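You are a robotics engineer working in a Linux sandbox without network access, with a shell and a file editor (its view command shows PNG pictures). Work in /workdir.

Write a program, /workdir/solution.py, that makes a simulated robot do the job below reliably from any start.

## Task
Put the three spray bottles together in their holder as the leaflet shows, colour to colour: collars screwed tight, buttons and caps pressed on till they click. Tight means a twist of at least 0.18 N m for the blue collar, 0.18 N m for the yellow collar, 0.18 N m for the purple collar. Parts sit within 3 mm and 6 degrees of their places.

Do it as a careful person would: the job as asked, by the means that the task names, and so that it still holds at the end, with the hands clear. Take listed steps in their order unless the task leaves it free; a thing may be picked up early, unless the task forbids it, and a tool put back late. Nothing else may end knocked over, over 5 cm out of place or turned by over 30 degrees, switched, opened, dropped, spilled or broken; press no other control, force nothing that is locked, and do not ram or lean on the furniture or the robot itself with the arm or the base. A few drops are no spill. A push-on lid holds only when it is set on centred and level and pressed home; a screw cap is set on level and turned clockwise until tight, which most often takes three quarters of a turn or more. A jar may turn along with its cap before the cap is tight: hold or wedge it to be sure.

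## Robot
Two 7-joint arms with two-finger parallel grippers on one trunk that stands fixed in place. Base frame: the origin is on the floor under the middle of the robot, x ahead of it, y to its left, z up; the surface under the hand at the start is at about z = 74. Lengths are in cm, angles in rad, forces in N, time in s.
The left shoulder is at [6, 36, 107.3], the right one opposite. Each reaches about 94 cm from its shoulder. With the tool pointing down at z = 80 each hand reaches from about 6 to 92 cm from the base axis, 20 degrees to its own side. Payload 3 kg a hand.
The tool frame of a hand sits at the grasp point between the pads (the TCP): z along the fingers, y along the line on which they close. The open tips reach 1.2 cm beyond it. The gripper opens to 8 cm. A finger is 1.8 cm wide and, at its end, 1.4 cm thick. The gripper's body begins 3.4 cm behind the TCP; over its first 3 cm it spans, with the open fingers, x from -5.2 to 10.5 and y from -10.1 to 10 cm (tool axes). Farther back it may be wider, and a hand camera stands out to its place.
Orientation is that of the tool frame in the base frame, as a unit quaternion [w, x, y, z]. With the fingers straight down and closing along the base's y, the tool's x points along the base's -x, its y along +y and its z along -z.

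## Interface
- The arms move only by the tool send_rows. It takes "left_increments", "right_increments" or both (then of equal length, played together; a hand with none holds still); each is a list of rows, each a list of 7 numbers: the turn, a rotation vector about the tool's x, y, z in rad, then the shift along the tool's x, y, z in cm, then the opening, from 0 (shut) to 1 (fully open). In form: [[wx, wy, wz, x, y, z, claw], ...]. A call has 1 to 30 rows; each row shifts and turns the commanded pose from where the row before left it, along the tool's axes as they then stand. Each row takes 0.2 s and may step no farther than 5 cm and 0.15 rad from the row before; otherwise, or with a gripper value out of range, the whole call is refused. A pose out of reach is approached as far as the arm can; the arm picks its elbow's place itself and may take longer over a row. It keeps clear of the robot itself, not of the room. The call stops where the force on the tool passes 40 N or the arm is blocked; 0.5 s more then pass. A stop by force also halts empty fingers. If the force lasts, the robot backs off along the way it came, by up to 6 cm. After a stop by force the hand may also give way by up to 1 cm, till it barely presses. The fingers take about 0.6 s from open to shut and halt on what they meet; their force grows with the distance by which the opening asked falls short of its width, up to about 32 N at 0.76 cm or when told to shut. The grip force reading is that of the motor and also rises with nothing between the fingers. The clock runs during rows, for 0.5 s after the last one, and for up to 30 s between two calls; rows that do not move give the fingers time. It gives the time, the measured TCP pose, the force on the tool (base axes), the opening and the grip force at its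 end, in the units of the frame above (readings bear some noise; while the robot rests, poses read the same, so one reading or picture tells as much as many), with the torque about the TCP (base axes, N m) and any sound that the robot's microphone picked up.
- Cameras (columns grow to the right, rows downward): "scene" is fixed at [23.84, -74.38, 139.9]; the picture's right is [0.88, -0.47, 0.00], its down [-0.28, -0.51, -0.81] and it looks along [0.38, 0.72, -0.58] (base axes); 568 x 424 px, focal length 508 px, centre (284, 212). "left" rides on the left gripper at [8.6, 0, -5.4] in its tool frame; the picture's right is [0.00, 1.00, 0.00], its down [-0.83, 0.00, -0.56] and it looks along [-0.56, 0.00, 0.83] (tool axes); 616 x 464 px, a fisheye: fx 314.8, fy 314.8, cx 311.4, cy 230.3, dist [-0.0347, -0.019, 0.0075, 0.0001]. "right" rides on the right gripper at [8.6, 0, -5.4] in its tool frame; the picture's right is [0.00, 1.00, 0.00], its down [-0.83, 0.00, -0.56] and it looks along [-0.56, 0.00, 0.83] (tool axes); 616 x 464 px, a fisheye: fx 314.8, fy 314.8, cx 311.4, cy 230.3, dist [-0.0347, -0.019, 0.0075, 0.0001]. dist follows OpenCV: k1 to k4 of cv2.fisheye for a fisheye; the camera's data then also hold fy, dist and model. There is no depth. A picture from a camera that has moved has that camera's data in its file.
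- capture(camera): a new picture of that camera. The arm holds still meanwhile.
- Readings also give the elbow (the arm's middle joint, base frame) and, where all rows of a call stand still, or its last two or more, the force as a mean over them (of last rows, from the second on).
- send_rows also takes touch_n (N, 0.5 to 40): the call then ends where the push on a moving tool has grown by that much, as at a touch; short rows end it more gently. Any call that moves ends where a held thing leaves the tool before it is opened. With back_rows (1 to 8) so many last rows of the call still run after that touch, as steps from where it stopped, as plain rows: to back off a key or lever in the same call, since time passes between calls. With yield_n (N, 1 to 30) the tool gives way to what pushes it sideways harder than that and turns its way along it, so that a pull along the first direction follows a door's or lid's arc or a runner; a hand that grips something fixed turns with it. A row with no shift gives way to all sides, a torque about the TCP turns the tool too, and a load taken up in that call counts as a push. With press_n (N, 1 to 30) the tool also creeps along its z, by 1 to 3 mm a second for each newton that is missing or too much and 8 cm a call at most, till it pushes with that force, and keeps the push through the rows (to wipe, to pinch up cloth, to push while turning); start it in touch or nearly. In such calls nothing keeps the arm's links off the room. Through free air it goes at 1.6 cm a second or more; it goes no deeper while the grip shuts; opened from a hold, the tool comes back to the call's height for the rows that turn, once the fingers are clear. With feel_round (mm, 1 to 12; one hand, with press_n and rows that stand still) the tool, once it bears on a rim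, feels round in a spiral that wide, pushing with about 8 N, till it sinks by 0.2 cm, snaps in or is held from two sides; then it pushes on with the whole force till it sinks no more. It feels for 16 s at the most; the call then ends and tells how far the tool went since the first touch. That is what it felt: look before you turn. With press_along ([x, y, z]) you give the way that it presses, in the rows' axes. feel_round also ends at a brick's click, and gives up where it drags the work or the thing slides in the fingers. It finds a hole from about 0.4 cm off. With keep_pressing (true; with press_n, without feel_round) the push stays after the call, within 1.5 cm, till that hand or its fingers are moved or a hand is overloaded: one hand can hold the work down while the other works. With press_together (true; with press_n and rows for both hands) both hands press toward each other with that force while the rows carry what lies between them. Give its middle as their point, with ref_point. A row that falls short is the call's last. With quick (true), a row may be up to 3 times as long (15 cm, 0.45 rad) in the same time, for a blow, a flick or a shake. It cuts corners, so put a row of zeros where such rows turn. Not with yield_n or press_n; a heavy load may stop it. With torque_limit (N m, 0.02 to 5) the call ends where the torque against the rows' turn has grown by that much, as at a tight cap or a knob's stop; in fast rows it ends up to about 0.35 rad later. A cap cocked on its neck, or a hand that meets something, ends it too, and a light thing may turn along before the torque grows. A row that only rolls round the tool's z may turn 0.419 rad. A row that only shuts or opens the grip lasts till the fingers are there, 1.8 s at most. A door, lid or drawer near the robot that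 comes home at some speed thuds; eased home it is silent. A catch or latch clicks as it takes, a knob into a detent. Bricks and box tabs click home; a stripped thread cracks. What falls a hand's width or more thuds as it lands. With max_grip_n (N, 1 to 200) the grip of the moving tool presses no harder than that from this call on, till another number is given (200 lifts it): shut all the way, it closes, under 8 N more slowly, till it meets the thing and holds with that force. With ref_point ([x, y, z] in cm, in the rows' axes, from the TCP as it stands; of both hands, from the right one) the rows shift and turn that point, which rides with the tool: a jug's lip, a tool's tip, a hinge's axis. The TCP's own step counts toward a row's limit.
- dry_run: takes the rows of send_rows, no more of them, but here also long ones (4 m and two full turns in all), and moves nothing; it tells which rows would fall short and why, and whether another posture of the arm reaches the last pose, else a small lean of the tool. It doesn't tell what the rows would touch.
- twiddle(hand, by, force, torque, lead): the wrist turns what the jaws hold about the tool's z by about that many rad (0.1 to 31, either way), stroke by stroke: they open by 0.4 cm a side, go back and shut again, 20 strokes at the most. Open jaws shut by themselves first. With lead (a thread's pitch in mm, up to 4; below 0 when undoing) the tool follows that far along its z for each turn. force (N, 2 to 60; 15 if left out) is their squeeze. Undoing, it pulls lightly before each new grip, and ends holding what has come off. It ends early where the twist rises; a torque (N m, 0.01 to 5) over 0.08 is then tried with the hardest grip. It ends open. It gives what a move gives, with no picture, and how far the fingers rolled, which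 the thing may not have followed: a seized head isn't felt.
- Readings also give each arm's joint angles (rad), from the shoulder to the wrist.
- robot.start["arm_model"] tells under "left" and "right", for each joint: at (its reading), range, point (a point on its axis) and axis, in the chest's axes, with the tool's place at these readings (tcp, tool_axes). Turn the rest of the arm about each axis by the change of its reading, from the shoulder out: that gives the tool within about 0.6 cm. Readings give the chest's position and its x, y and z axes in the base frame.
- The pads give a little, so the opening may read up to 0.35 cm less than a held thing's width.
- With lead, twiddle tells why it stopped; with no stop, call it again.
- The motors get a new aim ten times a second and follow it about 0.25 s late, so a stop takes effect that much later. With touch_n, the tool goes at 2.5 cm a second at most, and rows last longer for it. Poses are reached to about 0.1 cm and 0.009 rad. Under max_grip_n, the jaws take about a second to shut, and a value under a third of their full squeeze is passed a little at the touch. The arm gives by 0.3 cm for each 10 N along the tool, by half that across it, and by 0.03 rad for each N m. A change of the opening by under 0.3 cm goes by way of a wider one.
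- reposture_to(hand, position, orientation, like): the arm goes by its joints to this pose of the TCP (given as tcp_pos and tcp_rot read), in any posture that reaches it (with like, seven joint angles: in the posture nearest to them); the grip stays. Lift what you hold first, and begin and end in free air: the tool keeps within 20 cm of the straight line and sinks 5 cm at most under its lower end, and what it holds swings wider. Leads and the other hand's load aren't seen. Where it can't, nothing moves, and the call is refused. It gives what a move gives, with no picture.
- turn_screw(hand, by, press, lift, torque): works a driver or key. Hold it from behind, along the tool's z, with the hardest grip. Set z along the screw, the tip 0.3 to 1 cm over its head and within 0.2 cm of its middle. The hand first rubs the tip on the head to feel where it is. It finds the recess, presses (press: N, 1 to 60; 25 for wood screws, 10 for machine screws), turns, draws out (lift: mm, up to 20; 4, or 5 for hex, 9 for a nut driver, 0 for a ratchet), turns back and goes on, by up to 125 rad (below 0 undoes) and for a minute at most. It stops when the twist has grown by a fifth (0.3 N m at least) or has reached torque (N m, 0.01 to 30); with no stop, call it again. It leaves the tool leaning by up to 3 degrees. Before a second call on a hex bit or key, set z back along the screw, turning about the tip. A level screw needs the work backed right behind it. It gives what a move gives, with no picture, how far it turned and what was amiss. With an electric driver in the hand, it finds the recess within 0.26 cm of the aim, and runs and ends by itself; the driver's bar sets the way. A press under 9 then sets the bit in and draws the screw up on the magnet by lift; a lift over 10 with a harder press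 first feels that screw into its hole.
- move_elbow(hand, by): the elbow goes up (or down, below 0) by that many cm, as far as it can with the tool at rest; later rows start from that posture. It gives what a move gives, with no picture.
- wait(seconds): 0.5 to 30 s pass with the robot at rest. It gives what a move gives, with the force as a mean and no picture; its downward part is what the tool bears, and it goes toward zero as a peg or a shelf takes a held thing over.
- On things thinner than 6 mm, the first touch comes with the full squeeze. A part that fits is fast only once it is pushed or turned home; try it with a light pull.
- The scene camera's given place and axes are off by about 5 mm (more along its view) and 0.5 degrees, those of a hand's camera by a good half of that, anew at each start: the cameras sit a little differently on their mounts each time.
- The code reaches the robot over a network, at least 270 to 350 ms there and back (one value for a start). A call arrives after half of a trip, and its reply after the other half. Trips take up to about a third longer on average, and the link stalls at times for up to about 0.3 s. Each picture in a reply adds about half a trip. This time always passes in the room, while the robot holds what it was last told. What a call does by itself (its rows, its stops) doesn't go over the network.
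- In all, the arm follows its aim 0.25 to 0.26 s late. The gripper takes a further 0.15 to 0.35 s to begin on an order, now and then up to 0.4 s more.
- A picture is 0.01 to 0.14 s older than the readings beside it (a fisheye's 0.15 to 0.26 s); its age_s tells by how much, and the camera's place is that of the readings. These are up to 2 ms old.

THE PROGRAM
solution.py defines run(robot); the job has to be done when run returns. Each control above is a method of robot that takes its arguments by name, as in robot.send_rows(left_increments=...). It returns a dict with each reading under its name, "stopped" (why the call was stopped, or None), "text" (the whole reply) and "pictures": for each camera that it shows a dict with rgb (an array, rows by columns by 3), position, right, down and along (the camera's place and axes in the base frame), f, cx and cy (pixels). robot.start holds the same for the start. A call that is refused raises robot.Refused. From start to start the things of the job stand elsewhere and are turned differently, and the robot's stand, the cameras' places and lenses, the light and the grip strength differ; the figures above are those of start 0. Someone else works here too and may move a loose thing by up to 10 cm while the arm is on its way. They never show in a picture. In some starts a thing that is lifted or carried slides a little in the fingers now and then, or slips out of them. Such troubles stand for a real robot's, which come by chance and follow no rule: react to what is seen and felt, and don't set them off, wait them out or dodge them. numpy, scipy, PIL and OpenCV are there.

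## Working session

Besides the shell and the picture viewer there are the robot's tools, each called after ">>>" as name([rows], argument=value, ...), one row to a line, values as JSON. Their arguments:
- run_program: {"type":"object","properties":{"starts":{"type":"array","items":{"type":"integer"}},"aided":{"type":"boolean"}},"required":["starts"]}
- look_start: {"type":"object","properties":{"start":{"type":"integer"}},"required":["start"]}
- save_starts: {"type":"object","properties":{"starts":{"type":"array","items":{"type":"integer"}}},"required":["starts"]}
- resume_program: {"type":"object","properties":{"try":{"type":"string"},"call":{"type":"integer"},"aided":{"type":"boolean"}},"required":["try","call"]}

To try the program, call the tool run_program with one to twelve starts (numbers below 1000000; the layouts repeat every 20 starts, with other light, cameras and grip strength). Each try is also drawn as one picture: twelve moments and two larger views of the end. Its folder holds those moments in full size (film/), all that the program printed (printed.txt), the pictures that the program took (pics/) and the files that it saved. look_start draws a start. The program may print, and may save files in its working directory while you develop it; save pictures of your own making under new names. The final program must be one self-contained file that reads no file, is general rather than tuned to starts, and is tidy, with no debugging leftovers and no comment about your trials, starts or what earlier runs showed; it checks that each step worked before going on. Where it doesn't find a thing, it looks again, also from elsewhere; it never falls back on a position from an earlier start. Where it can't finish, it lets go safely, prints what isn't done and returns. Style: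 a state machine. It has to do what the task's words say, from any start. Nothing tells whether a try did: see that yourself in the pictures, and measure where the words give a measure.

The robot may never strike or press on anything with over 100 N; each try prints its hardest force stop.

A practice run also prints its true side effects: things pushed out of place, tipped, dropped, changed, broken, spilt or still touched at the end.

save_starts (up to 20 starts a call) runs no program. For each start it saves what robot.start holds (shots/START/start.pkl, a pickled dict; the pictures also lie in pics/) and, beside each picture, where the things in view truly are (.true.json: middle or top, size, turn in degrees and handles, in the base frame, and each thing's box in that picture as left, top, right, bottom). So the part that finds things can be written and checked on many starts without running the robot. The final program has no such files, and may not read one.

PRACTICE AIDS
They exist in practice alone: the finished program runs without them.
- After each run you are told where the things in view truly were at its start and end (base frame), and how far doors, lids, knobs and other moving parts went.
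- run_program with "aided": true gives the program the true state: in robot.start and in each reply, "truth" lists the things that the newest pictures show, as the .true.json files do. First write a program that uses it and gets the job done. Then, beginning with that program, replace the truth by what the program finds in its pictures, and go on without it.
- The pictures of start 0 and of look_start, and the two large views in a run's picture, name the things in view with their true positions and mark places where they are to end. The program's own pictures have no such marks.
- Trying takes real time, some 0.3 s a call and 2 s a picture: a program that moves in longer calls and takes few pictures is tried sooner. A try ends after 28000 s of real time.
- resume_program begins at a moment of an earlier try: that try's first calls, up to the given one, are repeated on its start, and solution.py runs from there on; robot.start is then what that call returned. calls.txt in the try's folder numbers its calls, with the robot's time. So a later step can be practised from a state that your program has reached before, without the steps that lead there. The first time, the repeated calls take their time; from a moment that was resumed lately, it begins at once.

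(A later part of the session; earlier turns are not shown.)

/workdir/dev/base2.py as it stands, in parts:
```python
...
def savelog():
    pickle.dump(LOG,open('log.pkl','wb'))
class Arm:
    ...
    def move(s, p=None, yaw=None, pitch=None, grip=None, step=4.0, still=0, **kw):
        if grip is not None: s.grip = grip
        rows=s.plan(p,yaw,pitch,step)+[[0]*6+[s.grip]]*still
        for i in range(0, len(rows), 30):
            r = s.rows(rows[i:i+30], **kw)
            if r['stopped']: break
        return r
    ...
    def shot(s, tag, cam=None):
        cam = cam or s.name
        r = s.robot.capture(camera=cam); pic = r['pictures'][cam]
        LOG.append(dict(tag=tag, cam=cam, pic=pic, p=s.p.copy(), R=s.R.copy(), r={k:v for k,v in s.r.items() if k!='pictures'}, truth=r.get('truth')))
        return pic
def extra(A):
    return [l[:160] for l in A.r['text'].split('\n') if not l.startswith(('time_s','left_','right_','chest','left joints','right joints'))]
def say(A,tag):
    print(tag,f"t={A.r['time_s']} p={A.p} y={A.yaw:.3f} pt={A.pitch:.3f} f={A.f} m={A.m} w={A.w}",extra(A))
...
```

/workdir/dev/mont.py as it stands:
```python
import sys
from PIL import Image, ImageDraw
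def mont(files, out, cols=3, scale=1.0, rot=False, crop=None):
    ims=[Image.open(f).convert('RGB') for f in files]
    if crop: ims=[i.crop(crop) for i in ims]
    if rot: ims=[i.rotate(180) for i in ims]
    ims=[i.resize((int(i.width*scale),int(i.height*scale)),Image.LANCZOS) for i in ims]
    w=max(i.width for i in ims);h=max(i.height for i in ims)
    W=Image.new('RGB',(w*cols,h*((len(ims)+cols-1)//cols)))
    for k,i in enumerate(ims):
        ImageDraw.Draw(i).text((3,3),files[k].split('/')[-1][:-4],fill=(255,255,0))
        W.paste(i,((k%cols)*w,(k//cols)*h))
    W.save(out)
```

View /tmp/a.png

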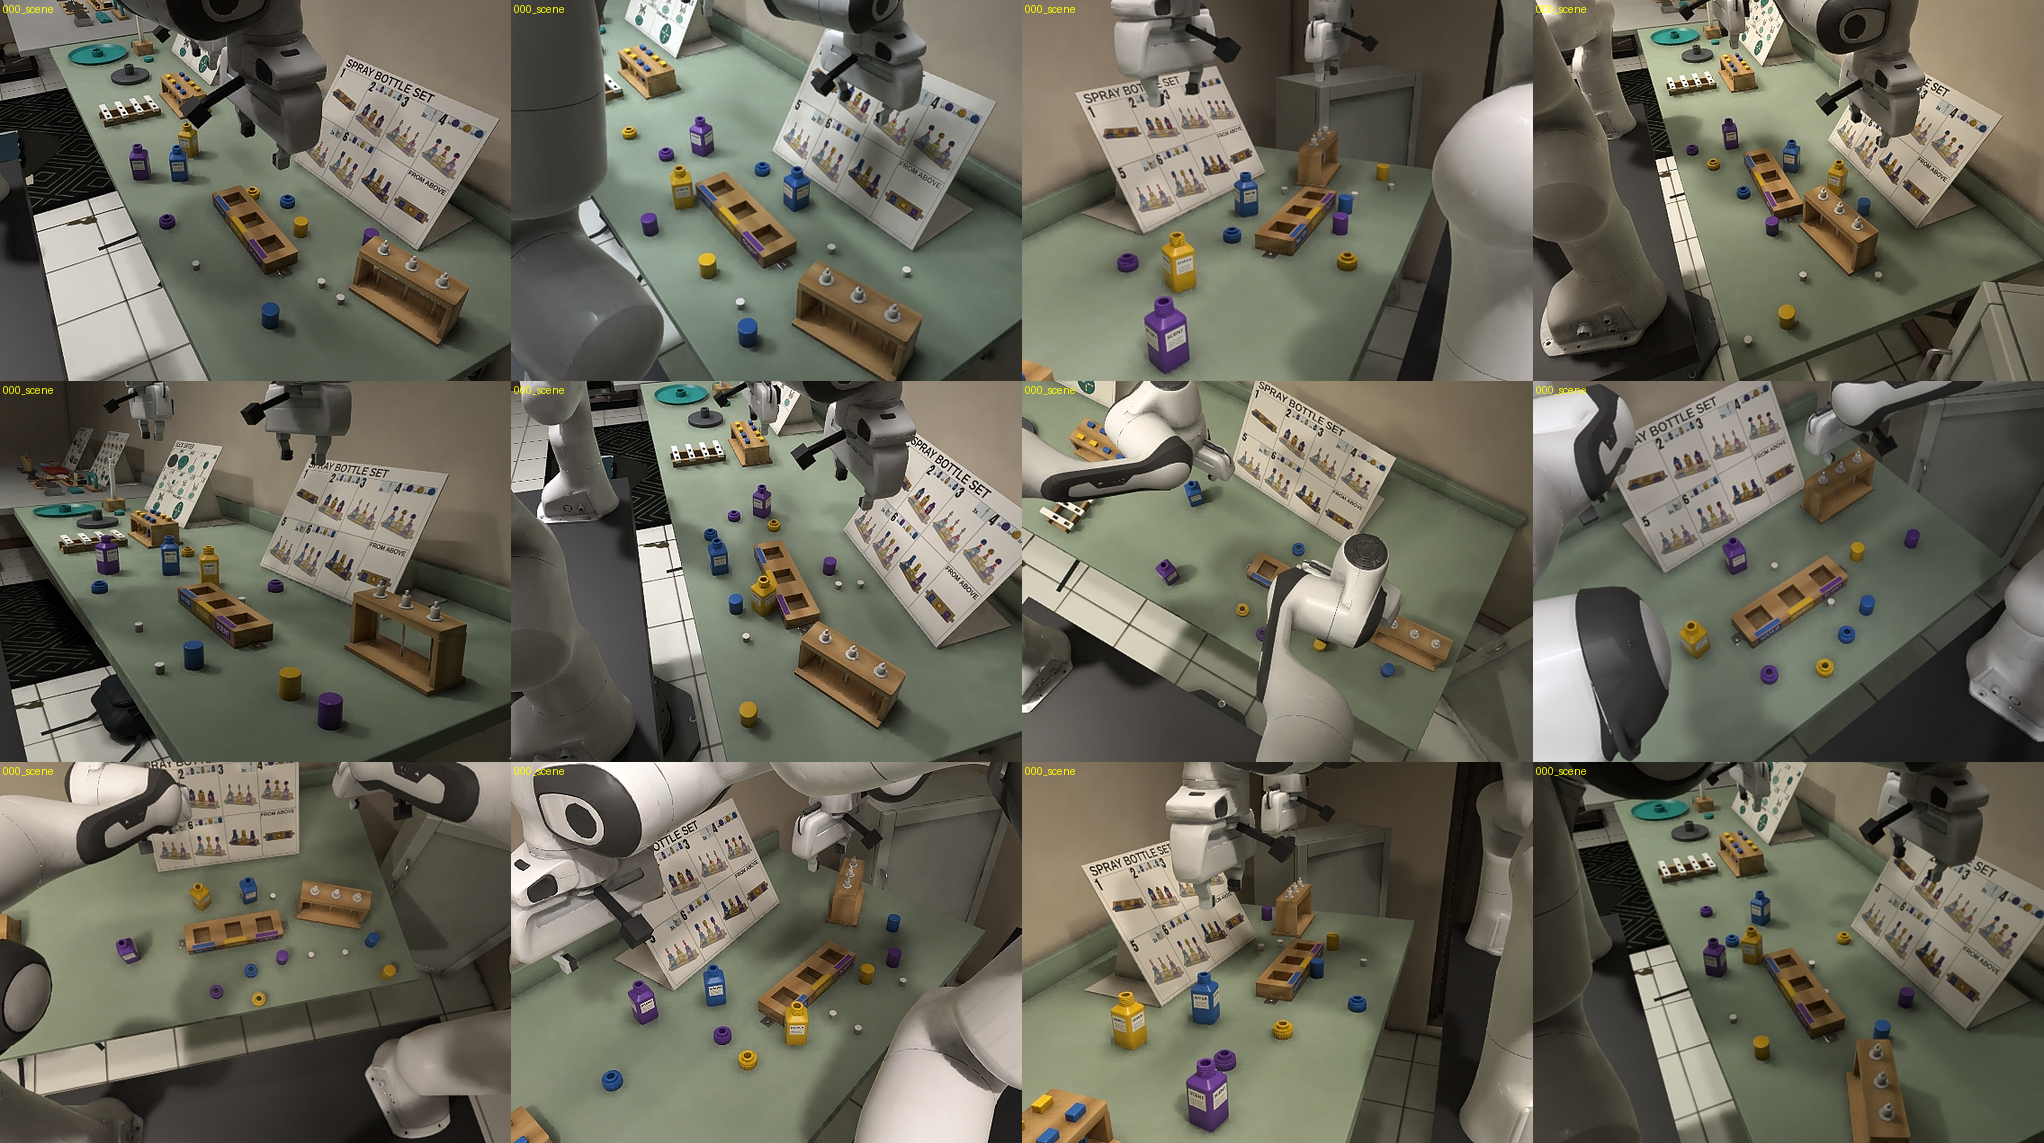

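```bash
cd /workdir; python3 - <<'E'
import pickle, numpy as np
np.set_printoptions(precision=3,suppress=True,linewidth=200)
for i in range(20):
    s=pickle.load(open(f'shots/{i}/start.pkl','rb'))
    print(i,s['left_tcp_pos'],s['right_tcp_pos'],s['left_tcp_rot'],s['right_tcp_rot'],s['chest position'])
print(s['arm_model']['right']); print(s['arm_model'].keys())
E
cp dev/base2.py solution.py; cat >> solution.py <<'E'
def run(robot):
    R = Arm(robot,'right'); L = Arm(robot,'left')
    for A in (R,L): A.move([42,48*A.side,106],0,0)
    for A in (R,L):
        for x,y,z,yaw,pt in ((44,42,104,0,.35),(46,14,104,0,.35),(58,14,104,0,0),(58,38,104,0,.1)):
            A.move([x,y*A.side,z],yaw,pt,still=1); A.shot('survey')
            if A.r['stopped'] or len(extra(A))>0: say(A,'x')
        A.move([42,48*A.side,106],0,0)
    savelog()
E
```

```text
0 [61.29, 20.94, 103.85] [50.02, -27.81, 109.46] [0.0, 0.0, 1.0, 0.0] [0.0, 0.0, 1.0, 0.0] [-0.02, 0.01, 107.31]
1 [53.56, 24.81, 106.93] [62.1, -18.07, 99.78] [0.0, 0.0, 1.0, 0.0] [0.0, 0.0, 1.0, 0.0] [-0.02, 0.01, 107.3]
2 [54.75, 17.02, 104.64] [46.2, -29.04, 101.5] [0.0, 0.0, 1.0, 0.0] [0.0, 0.0, 1.0, 0.0] [0.01, -0.01, 107.31]
3 [40.51, 6.6, 107.66] [56.06, -34.74, 101.72] [0.0, 0.0, 1.0, 0.0] [0.0, 0.0, 1.0, 0.0] [-0.02, -0.01, 107.3]
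4 [56.04, 29.51, 106.44] [64.35, -22.17, 104.94] [0.0, 0.0, 1.0, 0.0] [0.0, 0.0, 1.0, 0.0] [0.0, 0.01, 107.28]
5 [52.31, 21.38, 99.66] [55.29, -24.79, 107.26] [0.0, 0.0, 1.0, 0.0] [0.0, 0.0, 1.0, 0.0] [0.01, 0.0, 107.28]
6 [56.56, 15.79, 109.41] [45.86, -27.2, 105.44] [0.0, 0.0, 1.0, 0.0] [0.0, 0.0, 1.0, 0.0] [0.01, -0.01, 107.28]
7 [64.56, 17.17, 106.34] [52.3, -32.61, 101.0] [0.0, 0.0, 1.0, 0.0] [0.0, 0.0, 1.0, 0.0] [0.02, -0.0, 107.31]
8 [65.24, 12.78, 100.75] [57.82, -35.32, 108.62] [0.0, 0.0, 1.0, 0.0] [0.0, 0.0, 1.0, 0.0] [-0.02, 0.0, 107.31]
9 [47.95, 45.29, 109.56] [48.07, -6.59, 100.91] [0.0, 0.0, 1.0, 0.0] [0.0, 0.0, 1.0, 0.0] [0.01, 0.0, 107.31]
10 [49.11, 31.87, 101.67] [53.47, -10.59, 101.02] [0.0, 0.0, 1.0, 0.0] [0.0, 0.0, 1.0, 0.0] [0.01, -0.0, 107.31]
11 [53.24, 38.32, 104.13] [62.28, -15.79, 109.56] [0.0, 0.0, 1.0, 0.0] [0.0, 0.0, 1.0, 0.0] [-0.02, 0.01, 107.3]
12 [53.6, 10.34, 105.42] [46.83, -32.16, 99.59] [0.0, 0.0, 1.0, 0.0] [0.0, 0.0, 1.0, 0.0] [-0.0, 0.0, 107.32]
13 [46.31, 27.18, 102.13] [56.34, -24.18, 104.27] [0.0, 0.0, 1.0, 0.0] [0.0, 0.0, 1.0, 0.0] [0.01, -0.0, 107.29]
14 [48.14, 27.92, 106.73] [52.68, -11.01, 108.28] [0.0, 0.0, 1.0, 0.0] [0.0, 0.0, 1.0, 0.0] [-0.0, -0.0, 107.29]
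15 [57.09, 21.06, 103.97] [47.95, -27.44, 102.2] [0.0, 0.0, 1.0, 0.0] [0.0, 0.0, 1.0, 0.0] [0.0, 0.01, 107.3]
16 [49.77, 46.68, 100.24] [67.03, -0.99, 104.34] [0.0, 0.0, 1.0, 0.0] [0.0, 0.0, 1.0, 0.0] [0.0, 0.01, 107.29]
17 [47.28, 26.24, 104.96] [58.39, -25.63, 104.76] [0.0, 0.0, 1.0, 0.0] [0.0, 0.0, 1.0, 0.0] [0.01, -0.0, 107.29]
18 [56.76, 38.63, 103.47] [59.07, -10.89, 109.21] [0.0, 0.0, 1.0, 0.0] [0.0, 0.0, 1.0, 0.0] [-0.01, -0.01, 107.31]
19 [60.89, 33.41, 101.09] [51.1, -24.38, 109.0] [0.0, 0.0, 1.0, 0.0] [0.0, 0.0, 1.0, 0.0] [0.02, 0.02, 107.3]
{'at': [0.11519, -0.26162, 0.12846, 2.3061, 0.03735, 1.09537, 0.22253], 'range': [[-2.86234, 2.86234], [-1.72788, 1.72788], [-2.86234, 2.86234], [0.10472, 3.03687], [-2.86234, 2.86234], [-0.57596, 3.12414], [-3.64774, 2.07694]], 'point': [[6.0, -36.0, 0.0], [6.0, -36.0, 0.0], [-2.12, -36.94, 30.52], [5.61, -34.98, 32.64], [42.53, -26.32, 22.4], [42.53, -26.32, 22.4], [51.11, -24.38, 11.7]], 'axis': [[0.0, 0.0, 1.0], [-0.1149, 0.9934, 0.0], [-0.2569, -0.0297, 0.966], [-0.2369, 0.971, -0.0331], [0.8672, 0.196, -0.4577], [-0.2204, 0.9754, 0.0001], [0.0, 0.0001, -1.0]], 'slides': [False, False, False, False, False, False, False], 'tcp': [51.11, -24.38, 1.7], 'tool_axes': [[-1.0, 0.0003, 0.0], [0.0003, 1.0, 0.0001], [0.0, 0.0001, -1.0]]}
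dict_keys(['left', 'right'])
```

>>> run_program(starts=[0,1,2,3,4,5,6,7,8,9], aided=true)

```text
start 0: the program ran to its end; ended at 31 s after 20 calls; force stops 0; side effects: none; picture: runs/008_start0/film.png
truly, at the start (base frame, cm): blue bottle middle [52.2, 20.0, 78.6], turned 66.0 degrees; spray pump middle [71.9, -32.8, 80.9], turned -73.0 degrees; yellow bottle middle [58.6, 29.8, 78.6], turned 132.0 degrees; spray pump middle [73.6, -38.1, 80.9], turned -73.0 degrees; purple bottle middle [43.8, 25.2, 78.6], turned 65.0 degrees; spray pump middle [75.2, -43.3, 80.9], turned -73.0 degrees; blue collar middle [70.6, -2.6, 75.1], turned 99.0 degrees; spray button middle [64.0, -32.3, 74.7], turned 20.0 degrees; blue cap middle [50.4, -30.2, 75.8], turned -54.0 degrees; yellow collar middle [64.8, 4.1, 75.1], turned -8.0 degrees; spray button middle [63.1, -27.4, 74.7], turned -64.0 degrees; yellow cap middle [67.8, -12.7, 75.8], turned 120.0 degrees; purple collar middle [43.1, 3.7, 75.1], turned 144.0 degrees; spray button middle [43.8, -11.8, 74.7], turned 168.0 degrees; purple cap middle [78.6, -22.8, 75.8], turned -3.0 degrees; pump stand middle [73.6, -38.1, 78.8], turned -73.0 degrees
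truly, at the end (base frame, cm): blue bottle middle [52.2, 20.0, 78.6], turned 66.0 degrees; spray pump middle [71.9, -32.8, 80.9], turned -73.0 degrees; yellow bottle middle [58.6, 29.8, 78.6], turned 132.0 degrees; spray pump middle [73.6, -38.1, 80.9], turned -73.0 degrees; purple bottle middle [43.8, 25.2, 78.6], turned 65.0 degrees; spray pump middle [75.2, -43.3, 80.9], turned -73.0 degrees; blue collar middle [70.6, -2.6, 75.1], turned 99.0 degrees; spray button middle [64.0, -32.3, 74.7], turned 20.0 degrees; blue cap middle [50.4, -30.2, 75.8], turned -54.0 degrees; yellow collar middle [64.8, 4.1, 75.1], turned -8.0 degrees; spray button middle [63.1, -27.4, 74.7], turned -64.0 degrees; yellow cap middle [67.8, -12.7, 75.8], turned 120.0 degrees; purple collar middle [43.1, 3.7, 75.1], turned 144.0 degrees; spray button middle [43.8, -11.8, 74.7], turned 168.0 degrees; purple cap middle [78.6, -22.8, 75.8], turned -3.0 degrees; dryer arm middle [43.1, 60.4, 75.9], turned -90.0 degrees

start 1: the program ran to its end; ended at 30 s after 20 calls; force stops 0; side effects: none; picture: runs/008_start1/film.png
truly, at the start (base frame, cm): blue bottle middle [55.6, -8.8, 78.6], turned 0.0 degrees; spray pump middle [41.7, -34.7, 80.9], turned -72.0 degrees; yellow bottle middle [36.7, 4.8, 78.6], turned -111.0 degrees; spray pump middle [43.5, -39.9, 80.9], turned -72.0 degrees; purple bottle middle [49.2, 19.4, 78.6], turned -157.0 degrees; spray pump middle [45.2, -45.2, 80.9], turned -72.0 degrees; blue collar middle [56.2, 4.5, 75.1], turned 23.0 degrees; spray button middle [60.1, -35.5, 74.7], turned 35.0 degrees; blue cap middle [29.7, -31.0, 75.8], turned -148.0 degrees; yellow collar middle [37.5, 35.7, 75.1], turned -18.0 degrees;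 spray button middle [32.1, -24.8, 74.7], turned 11.0 degrees; yellow cap middle [31.4, -15.1, 75.8], turned -158.0 degrees; purple collar middle [41.0, 22.1, 75.1], turned 137.0 degrees; spray button middle [52.9, -23.5, 74.7], turned -12.0 degrees; purple cap middle [27.5, 1.0, 75.8], turned 120.0 degrees; spray leaflet middle [73.4, -10.6, 87.3], turned -86.0 degrees
truly, at the end (base frame, cm): blue bottle middle [55.6, -8.8, 78.6], turned 0.0 degrees; spray pump middle [41.7, -34.7, 80.9], turned -72.0 degrees; yellow bottle middle [36.7, 4.8, 78.6], turned -111.0 degrees; spray pump middle [43.5, -39.9, 80.9], turned -72.0 degrees; purple bottle middle [49.2, 19.4, 78.6], turned -157.0 degrees; spray pump middle [45.2, -45.2, 80.9], turned -72.0 degrees; blue collar middle [56.2, 4.5, 75.1], turned 23.0 degrees; spray button middle [60.1, -35.5, 74.7], turned 35.0 degrees; blue cap middle [29.7, -31.0, 75.8], turned -148.0 degrees; yellow collar middle [37.5, 35.7, 75.1], turned -18.0 degrees; spray button middle [32.1, -24.8, 74.7], turned 11.0 degrees; yellow cap middle [31.4, -15.1, 75.8], turned -158.0 degrees; purple collar middle [41.0, 22.1, 75.1], turned 137.0 degrees; spray button middle [52.9, -23.5, 74.7], turned -12.0 degrees; purple cap middle [27.5, 1.0, 75.8], turned 120.0 degrees; blue sock peg middle [51.4, 54.1, 78.8], turned -90.0 degrees

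start 2: the program ran to its end; ended at 28 s after 20 calls; force stops 0; side effects: none; picture: runs/008_start2/film.png
truly, at the start (base frame, cm): blue bottle middle [56.2, -7.6, 78.6], turned -38.0 degrees; spray pump middle [49.6, -30.7, 80.9], turned -85.0 degrees; yellow bottle middle [53.0, 22.0, 78.6], turned -30.0 degrees; spray pump middle [50.1, -36.2, 80.9], turned -85.0 degrees; purple bottle middle [44.2, 37.8, 78.6], turned -112.0 degrees; spray pump middle [50.5, -41.7, 80.9], turned -85.0 degrees; blue collar middle [53.1, 4.5, 75.1], turned 175.0 degrees; spray button middle [37.3, -24.8, 74.7], turned 58.0 degrees; blue cap middle [37.0, -16.6, 75.8], turned -148.0 degrees; yellow collar middle [30.0, 5.3, 75.1], turned -20.0 degrees; spray button middle [30.8, -33.6, 74.7], turned -126.0 degrees; yellow cap middle [34.4, -39.9, 75.8], turned 168.0 degrees; purple collar middle [64.6, 20.9, 75.1], turned 128.0 degrees; spray button middle [53.2, -21.2, 74.7], turned -123.0 degrees; purple cap middle [35.1, -7.0, 75.8], turned 90.0 degrees; pump stand middle [50.1, -36.2, 78.8], turned -85.0 degrees
truly, at the end (base frame, cm): blue bottle middle [56.2, -7.6, 78.6], turned -38.0 degrees; spray pump middle [49.6, -30.7, 80.9], turned -85.0 degrees; yellow bottle middle [53.0, 22.0, 78.6], turned -30.0 degrees; spray pump middle [50.1, -36.2, 80.9], turned -85.0 degrees; purple bottle middle [44.2, 37.8, 78.6], turned -112.0 degrees; spray pump middle [50.5, -41.7, 80.9], turned -85.0 degrees; blue collar middle [53.1, 4.5, 75.1], turned 175.0 degrees; spray button middle [37.3, -24.8, 74.7], turned 58.0 degrees; blue cap middle [37.0, -16.6, 75.8], turned -148.0 degrees; yellow collar middle [30.0, 5.3, 75.1], turned -20.0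 degrees; spray button middle [30.8, -33.6, 74.7], turned -126.0 degrees; yellow cap middle [34.4, -39.9, 75.8], turned 168.0 degrees; purple collar middle [64.6, 20.9, 75.1], turned 128.0 degrees; spray button middle [53.2, -21.2, 74.7], turned -123.0 degrees; purple cap middle [35.1, -7.0, 75.8], turned 90.0 degrees; blue sock peg middle [51.4, 54.1, 78.8], turned -90.0 degrees

start 3: the program ran to its end; ended at 32 s after 20 calls; force stops 0; side effects: none; picture: runs/008_start3/film.png
truly, at the start (base frame, cm): blue bottle middle [51.7, -7.2, 78.6], turned 50.0 degrees; spray pump middle [49.4, -31.3, 80.9], turned -77.0 degrees; yellow bottle middle [59.1, -20.3, 78.6], turned 39.0 degrees; spray pump middle [50.6, -36.6, 80.9], turned -77.0 degrees; purple bottle middle [38.9, 10.4, 78.6], turned 85.0 degrees; spray pump middle [51.8, -42.0, 80.9], turned -77.0 degrees; blue collar middle [35.9, -13.2, 75.1], turned -55.0 degrees; spray button middle [25.1, -52.6, 74.7], turned -174.0 degrees; blue cap middle [61.3, -30.2, 75.8], turned 43.0 degrees; yellow collar middle [31.5, 1.6, 75.1], turned 40.0 degrees; spray button middle [54.0, -48.9, 74.7], turned 29.0 degrees; yellow cap middle [32.9, -51.3, 75.8], turned -46.0 degrees; purple collar middle [27.3, 11.2, 75.1], turned 134.0 degrees; spray button middle [39.7, -43.2, 74.7], turned 8.0 degrees; purple cap middle [38.4, -28.3, 75.8], turned -38.0 degrees; pump stand middle [50.6, -36.6, 78.8], turned -77.0 degrees
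truly, at the end (base frame, cm): blue bottle middle [51.7, -7.2, 78.6], turned 50.0 degrees; spray pump middle [49.4, -31.3, 80.9], turned -77.0 degrees; yellow bottle middle [59.1, -20.3, 78.6], turned 39.0 degrees; spray pump middle [50.6, -36.6, 80.9], turned -77.0 degrees; purple bottle middle [38.9, 10.4, 78.6], turned 85.0 degrees; spray pump middle [51.8, -42.0, 80.9], turned -77.0 degrees; blue collar middle [35.9, -13.2, 75.1], turned -55.0 degrees; spray button middle [25.1, -52.6, 74.7], turned -174.0 degrees; blue cap middle [61.3, -30.2, 75.8], turned 43.0 degrees; yellow collar middle [31.5, 1.6, 75.1], turned 40.0 degrees; spray button middle [54.0, -48.9, 74.7], turned 29.0 degrees; yellow cap middle [32.9, -51.3, 75.8], turned -46.0 degrees; purple collar middle [27.3, 11.2, 75.1], turned 134.0 degrees; spray button middle [39.7, -43.2, 74.7], turned 8.0 degrees; purple cap middle [38.4, -28.3, 75.8], turned -38.0 degrees; blue sock peg middle [51.4, 49.1, 78.8], turned -90.0 degrees

start 4: the program ran to its end; ended at 35 s after 20 calls; force stops 0; side effects: none; picture: runs/008_start4/film.png
truly, at the start (base frame, cm): blue bottle middle [55.8, 20.3, 78.6], turned -17.0 degrees; spray pump middle [70.0, -37.1, 80.9], turned -89.0 degrees; yellow bottle middle [60.0, 7.0, 78.6], turned -109.0 degrees; spray pump middle [70.1, -42.6, 80.9], turned -89.0 degrees; purple bottle middle [42.8, 28.5, 78.6], turned 20.0 degrees; spray pump middle [70.1, -48.1, 80.9], turned -89.0 degrees; blue collar middle [37.5, 15.2, 75.1], turned 61.0 degrees; spray button middle [60.9, -7.0, 74.7], turned 105.0 degrees; blue cap middle [41.8, -27.1, 75.8], turned 41.0 degrees; yellow collar middle [65.6, 33.4, 75.1], turned -139.0 degrees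; spray button middle [36.5, -26.7, 74.7], turned -18.0 degrees; yellow cap middle [50.0, -41.9, 75.8], turned 0.0 degrees; purple collar middle [71.5, -2.8, 75.1], turned 30.0 degrees; spray button middle [38.5, -9.9, 74.7], turned 89.0 degrees; purple cap middle [50.7, -50.1, 75.8], turned 128.0 degrees; blue sock peg middle [61.4, 49.1, 78.8], turned -90.0 degrees
truly, at the end (base frame, cm): blue bottle middle [55.8, 20.3, 78.6], turned -17.0 degrees; spray pump middle [70.0, -37.1, 80.9], turned -89.0 degrees; yellow bottle middle [60.0, 7.0, 78.6], turned -109.0 degrees; spray pump middle [70.1, -42.6, 80.9], turned -89.0 degrees; purple bottle middle [42.8, 28.5, 78.6], turned 20.0 degrees; spray pump middle [70.1, -48.1, 80.9], turned -89.0 degrees; blue collar middle [37.5, 15.2, 75.1], turned 61.0 degrees; spray button middle [60.9, -7.0, 74.7], turned 105.0 degrees; blue cap middle [41.8, -27.1, 75.8], turned 41.0 degrees; yellow collar middle [65.6, 33.4, 75.1], turned -139.0 degrees; spray button middle [36.5, -26.7, 74.7], turned -18.0 degrees; yellow cap middle [50.0, -41.9, 75.8], turned 0.0 degrees; purple collar middle [71.5, -2.8, 75.1], turned 30.0 degrees; spray button middle [38.5, -9.9, 74.7], turned 89.0 degrees; purple cap middle [50.7, -50.1, 75.8], turned 128.0 degrees; dryer arm middle [42.9, 55.5, 75.9], turned -90.0 degrees

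start 5: the program ran to its end; ended at 30 s after 20 calls; force stops 0; side effects: none; picture: runs/008_start5/film.png
truly, at the start (base frame, cm): blue bottle middle [35.4, -2.3, 78.6], turned -90.0 degrees; spray pump middle [48.2, -36.3, 80.9], turned -56.0 degrees; yellow bottle middle [42.1, -17.8, 78.6], turned 116.0 degrees; spray pump middle [51.2, -40.9, 80.9], turned -56.0 degrees; purple bottle middle [52.1, 17.6, 78.6], turned -138.0 degrees; spray pump middle [54.3, -45.5, 80.9], turned -56.0 degrees; blue collar middle [36.0, 11.0, 75.1], turned -68.0 degrees; spray button middle [66.0, -17.4, 74.7], turned 29.0 degrees; blue cap middle [36.2, -16.3, 75.8], turned -84.0 degrees; yellow collar middle [53.4, 10.1, 75.1], turned 92.0 degrees; spray button middle [36.2, -25.1, 74.7], turned -39.0 degrees; yellow cap middle [32.1, -42.3, 75.8], turned 107.0 degrees; purple collar middle [43.9, 17.6, 75.1], turned 43.0 degrees; spray button middle [60.9, -16.3, 74.7], turned 3.0 degrees; purple cap middle [61.0, -10.5, 75.8], turned -107.0 degrees; pump stand middle [51.2, -40.9, 78.8], turned -56.0 degrees
truly, at the end (base frame, cm): blue bottle middle [35.4, -2.3, 78.6], turned -90.0 degrees; spray pump middle [48.2, -36.3, 80.9], turned -56.0 degrees; yellow bottle middle [42.1, -17.8, 78.6], turned 116.0 degrees; spray pump middle [51.2, -40.9, 80.9], turned -56.0 degrees; purple bottle middle [52.1, 17.6, 78.6], turned -138.0 degrees; spray pump middle [54.3, -45.5, 80.9], turned -56.0 degrees; blue collar middle [36.0, 11.0, 75.1], turned -68.0 degrees; spray button middle [66.0, -17.4, 74.7], turned 29.0 degrees; blue cap middle [36.2, -16.3, 75.8], turned -84.0 degrees; yellow collar middle [53.4, 10.1, 75.1], turned 92.0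 degrees; spray button middle [36.2, -25.1, 74.7], turned -39.0 degrees; yellow cap middle [32.1, -42.3, 75.8], turned 107.0 degrees; purple collar middle [43.9, 17.6, 75.1], turned 43.0 degrees; spray button middle [60.9, -16.3, 74.7], turned 3.0 degrees; purple cap middle [61.0, -10.5, 75.8], turned -107.0 degrees; pump stand middle [51.2, -40.9, 78.8], turned -56.0 degrees

start 6: the program ran to its end; ended at 30 s after 20 calls; force stops 0; side effects: none; picture: runs/008_start6/film.png
truly, at the start (base frame, cm): blue bottle middle [63.4, 25.9, 78.6], turned 50.0 degrees; spray pump middle [54.6, -39.0, 80.9], turned -87.0 degrees; yellow bottle middle [64.0, -20.9, 78.6], turned 110.0 degrees; spray pump middle [54.9, -44.5, 80.9], turned -87.0 degrees; purple bottle middle [39.8, 19.1, 78.6], turned -17.0 degrees; spray pump middle [55.2, -50.0, 80.9], turned -87.0 degrees; blue collar middle [64.0, -7.5, 75.1], turned -112.0 degrees; spray button middle [47.8, -12.7, 74.7], turned 177.0 degrees; blue cap middle [45.7, -43.3, 75.8], turned 171.0 degrees; yellow collar middle [41.3, -3.1, 75.1], turned -65.0 degrees; spray button middle [59.3, -10.2, 74.7], turned 86.0 degrees; yellow cap middle [42.9, -25.4, 75.8], turned -77.0 degrees; purple collar middle [38.3, -11.0, 75.1], turned 166.0 degrees; spray button middle [60.4, -30.6, 74.7], turned -72.0 degrees; purple cap middle [62.8, -35.4, 75.8], turned 166.0 degrees; pump stand middle [54.9, -44.5, 78.8], turned -87.0 degrees
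truly, at the end (base frame, cm): blue bottle middle [63.4, 25.9, 78.6], turned 50.0 degrees; spray pump middle [54.6, -39.0, 80.9], turned -87.0 degrees; yellow bottle middle [64.0, -20.9, 78.6], turned 110.0 degrees; spray pump middle [54.9, -44.5, 80.9], turned -87.0 degrees; purple bottle middle [39.8, 19.1, 78.6], turned -17.0 degrees; spray pump middle [55.2, -50.0, 80.9], turned -87.0 degrees; blue collar middle [64.0, -7.5, 75.1], turned -112.0 degrees; spray button middle [47.8, -12.7, 74.7], turned 177.0 degrees; blue cap middle [45.7, -43.3, 75.8], turned 171.0 degrees; yellow collar middle [41.3, -3.1, 75.1], turned -65.0 degrees; spray button middle [59.3, -10.2, 74.7], turned 86.0 degrees; yellow cap middle [42.9, -25.4, 75.8], turned -77.0 degrees; purple collar middle [38.3, -11.0, 75.1], turned 166.0 degrees; spray button middle [60.4, -30.6, 74.7], turned -72.0 degrees; purple cap middle [62.8, -35.4, 75.8], turned 166.0 degrees; dryer arm middle [42.9, 55.4, 75.9], turned -90.0 degrees

start 7: the program ran to its end; ended at 31 s after 20 calls; force stops 0; side effects: none; picture: runs/008_start7/film.png
truly, at the start (base frame, cm): blue bottle middle [58.4, 17.3, 78.6], turned -176.0 degrees; spray pump middle [61.0, -34.8, 80.9], turned -88.0 degrees; yellow bottle middle [47.2, 9.7, 78.6], turned 9.0 degrees; spray pump middle [61.1, -40.3, 80.9], turned -88.0 degrees; purple bottle middle [59.3, -8.3, 78.6], turned 172.0 degrees; spray pump middle [61.3, -45.8, 80.9], turned -88.0 degrees; blue collar middle [30.5, -16.0, 75.1], turned -163.0 degrees; spray button middle [53.4, -14.8, 74.7], turned 115.0 degrees; blue cap middle [32.7, -23.7, 75.8], turned -132.0 degrees; yellow collar middle [27.5, -7.6, 75.1], turned 80.0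 degrees; spray button middle [38.4, -18.6, 74.7], turned 124.0 degrees; yellow cap middle [44.6, -31.7, 75.8], turned 162.0 degrees; purple collar middle [33.1, 1.8, 75.1], turned 13.0 degrees; spray button middle [68.0, -47.7, 74.7], turned -81.0 degrees; purple cap middle [39.6, -44.4, 75.8], turned 151.0 degrees; pump stand middle [61.1, -40.3, 78.8], turned -88.0 degrees
truly, at the end (base frame, cm): blue bottle middle [58.4, 17.3, 78.6], turned -176.0 degrees; spray pump middle [61.0, -34.8, 80.9], turned -88.0 degrees; yellow bottle middle [47.2, 9.7, 78.6], turned 9.0 degrees; spray pump middle [61.1, -40.3, 80.9], turned -88.0 degrees; purple bottle middle [59.3, -8.3, 78.6], turned 172.0 degrees; spray pump middle [61.3, -45.8, 80.9], turned -88.0 degrees; blue collar middle [30.5, -16.0, 75.1], turned -163.0 degrees; spray button middle [53.4, -14.8, 74.7], turned 115.0 degrees; blue cap middle [32.7, -23.7, 75.8], turned -132.0 degrees; yellow collar middle [27.5, -7.6, 75.1], turned 80.0 degrees; spray button middle [38.4, -18.6, 74.7], turned 124.0 degrees; yellow cap middle [44.6, -31.7, 75.8], turned 162.0 degrees; purple collar middle [33.1, 1.8, 75.1], turned 13.0 degrees; spray button middle [68.0, -47.7, 74.7], turned -81.0 degrees; purple cap middle [39.6, -44.4, 75.8], turned 151.0 degrees; blue sock peg middle [51.4, 49.1, 78.8], turned -90.0 degrees

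start 8: the program ran to its end; ended at 29 s after 20 calls; force stops 0; side effects: none; picture: runs/008_start8/film.png
truly, at the start (base frame, cm): blue bottle middle [59.3, -8.1, 78.6], turned 99.0 degrees; spray pump middle [52.5, -24.4, 80.9], turned -112.0 degrees; yellow bottle middle [60.0, 5.2, 78.6], turned 129.0 degrees; spray pump middle [50.4, -29.5, 80.9], turned -112.0 degrees; purple bottle middle [47.8, 25.9, 78.6], turned 10.0 degrees; spray pump middle [48.4, -34.7, 80.9], turned -112.0 degrees; blue collar middle [37.1, -4.6, 75.1], turned -63.0 degrees; spray button middle [37.4, -30.3, 74.7], turned -37.0 degrees; blue cap middle [39.2, -38.1, 75.8], turned -23.0 degrees; yellow collar middle [29.2, -5.1, 75.1], turned -166.0 degrees; spray button middle [57.9, -14.9, 74.7], turned -24.0 degrees; yellow cap middle [29.7, -39.4, 75.8], turned 123.0 degrees; purple collar middle [33.3, 5.2, 75.1], turned -110.0 degrees; spray button middle [38.5, -21.2, 74.7], turned -163.0 degrees; purple cap middle [38.9, -13.3, 75.8], turned -101.0 degrees; spray leaflet middle [81.2, -5.0, 87.3], turned -92.0 degrees
truly, at the end (base frame, cm): blue bottle middle [59.3, -8.1, 78.6], turned 99.0 degrees; spray pump middle [52.5, -24.4, 80.9], turned -112.0 degrees; yellow bottle middle [60.0, 5.2, 78.6], turned 129.0 degrees; spray pump middle [50.4, -29.5, 80.9], turned -112.0 degrees; purple bottle middle [47.8, 25.9, 78.6], turned 10.0 degrees; spray pump middle [48.4, -34.7, 80.9], turned -112.0 degrees; blue collar middle [37.1, -4.6, 75.1], turned -63.0 degrees; spray button middle [37.4, -30.3, 74.7], turned -37.0 degrees; blue cap middle [39.2, -38.1, 75.8], turned -23.0 degrees; yellow collar middle [29.2, -5.1, 75.1], turned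 -166.0 degrees; spray button middle [57.9, -14.9, 74.7], turned -24.0 degrees; yellow cap middle [29.7, -39.4, 75.8], turned 123.0 degrees; purple collar middle [33.3, 5.2, 75.1], turned -110.0 degrees; spray button middle [38.5, -21.2, 74.7], turned -163.0 degrees; purple cap middle [38.9, -13.3, 75.8], turned -101.0 degrees; blue sock peg middle [56.4, 59.1, 78.8], turned -90.0 degrees

start 9: the program ran to its end; ended at 28 s after 20 calls; force stops 0; side effects: none; picture: runs/008_start9/film.png
truly, at the start (base frame, cm): blue bottle middle [56.4, 19.5, 78.6], turned 143.0 degrees; spray pump middle [52.6, -23.8, 80.9], turned -65.0 degrees; yellow bottle middle [36.9, 16.7, 78.6], turned 42.0 degrees; spray pump middle [54.9, -28.8, 80.9], turned -65.0 degrees; purple bottle middle [64.0, 32.4, 78.6], turned 170.0 degrees; spray pump middle [57.2, -33.8, 80.9], turned -65.0 degrees; blue collar middle [55.4, 46.7, 75.1], turned 14.0 degrees; spray button middle [34.4, 7.4, 74.7], turned -167.0 degrees; blue cap middle [40.3, -27.9, 75.8], turned -169.0 degrees; yellow collar middle [39.9, 27.4, 75.1], turned 0.0 degrees; spray button middle [28.3, 7.5, 74.7], turned -16.0 degrees; yellow cap middle [35.2, -6.8, 75.8], turned -118.0 degrees; purple collar middle [47.7, 26.2, 75.1], turned 26.0 degrees; spray button middle [28.3, -10.9, 74.7], turned -175.0 degrees; purple cap middle [33.5, -15.8, 75.8], turned -38.0 degrees; pump stand middle [54.9, -28.8, 78.8], turned -65.0 degrees
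truly, at the end (base frame, cm): blue bottle middle [56.4, 19.5, 78.6], turned 143.0 degrees; spray pump middle [52.6, -23.8, 80.9], turned -65.0 degrees; yellow bottle middle [36.9, 16.7, 78.6], turned 42.0 degrees; spray pump middle [54.9, -28.8, 80.9], turned -65.0 degrees; purple bottle middle [64.0, 32.4, 78.6], turned 170.0 degrees; spray pump middle [57.2, -33.8, 80.9], turned -65.0 degrees; blue collar middle [55.4, 46.7, 75.1], turned 14.0 degrees; spray button middle [34.4, 7.4, 74.7], turned -167.0 degrees; blue cap middle [40.3, -27.9, 75.8], turned -169.0 degrees; yellow collar middle [39.9, 27.4, 75.1], turned 0.0 degrees; spray button middle [28.3, 7.5, 74.7], turned -16.0 degrees; yellow cap middle [35.2, -6.8, 75.8], turned -118.0 degrees; purple collar middle [47.7, 26.2, 75.1], turned 26.0 degrees; spray button middle [28.3, -10.9, 74.7], turned -175.0 degrees; purple cap middle [33.5, -15.8, 75.8], turned -38.0 degrees; blue sock peg middle [51.4, 64.1, 78.8], turned -90.0 degrees
```

```bash
cd /workdir; python3 -c "
import sys; sys.path.insert(0,'dev')
from mont import *
import glob
f=sorted(glob.glob('runs/008_start3/pics/*.png'))[3:]
mont(f,'/tmp/a.png',4,0.8,rot=True)
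"
```

```text
(no output)
```

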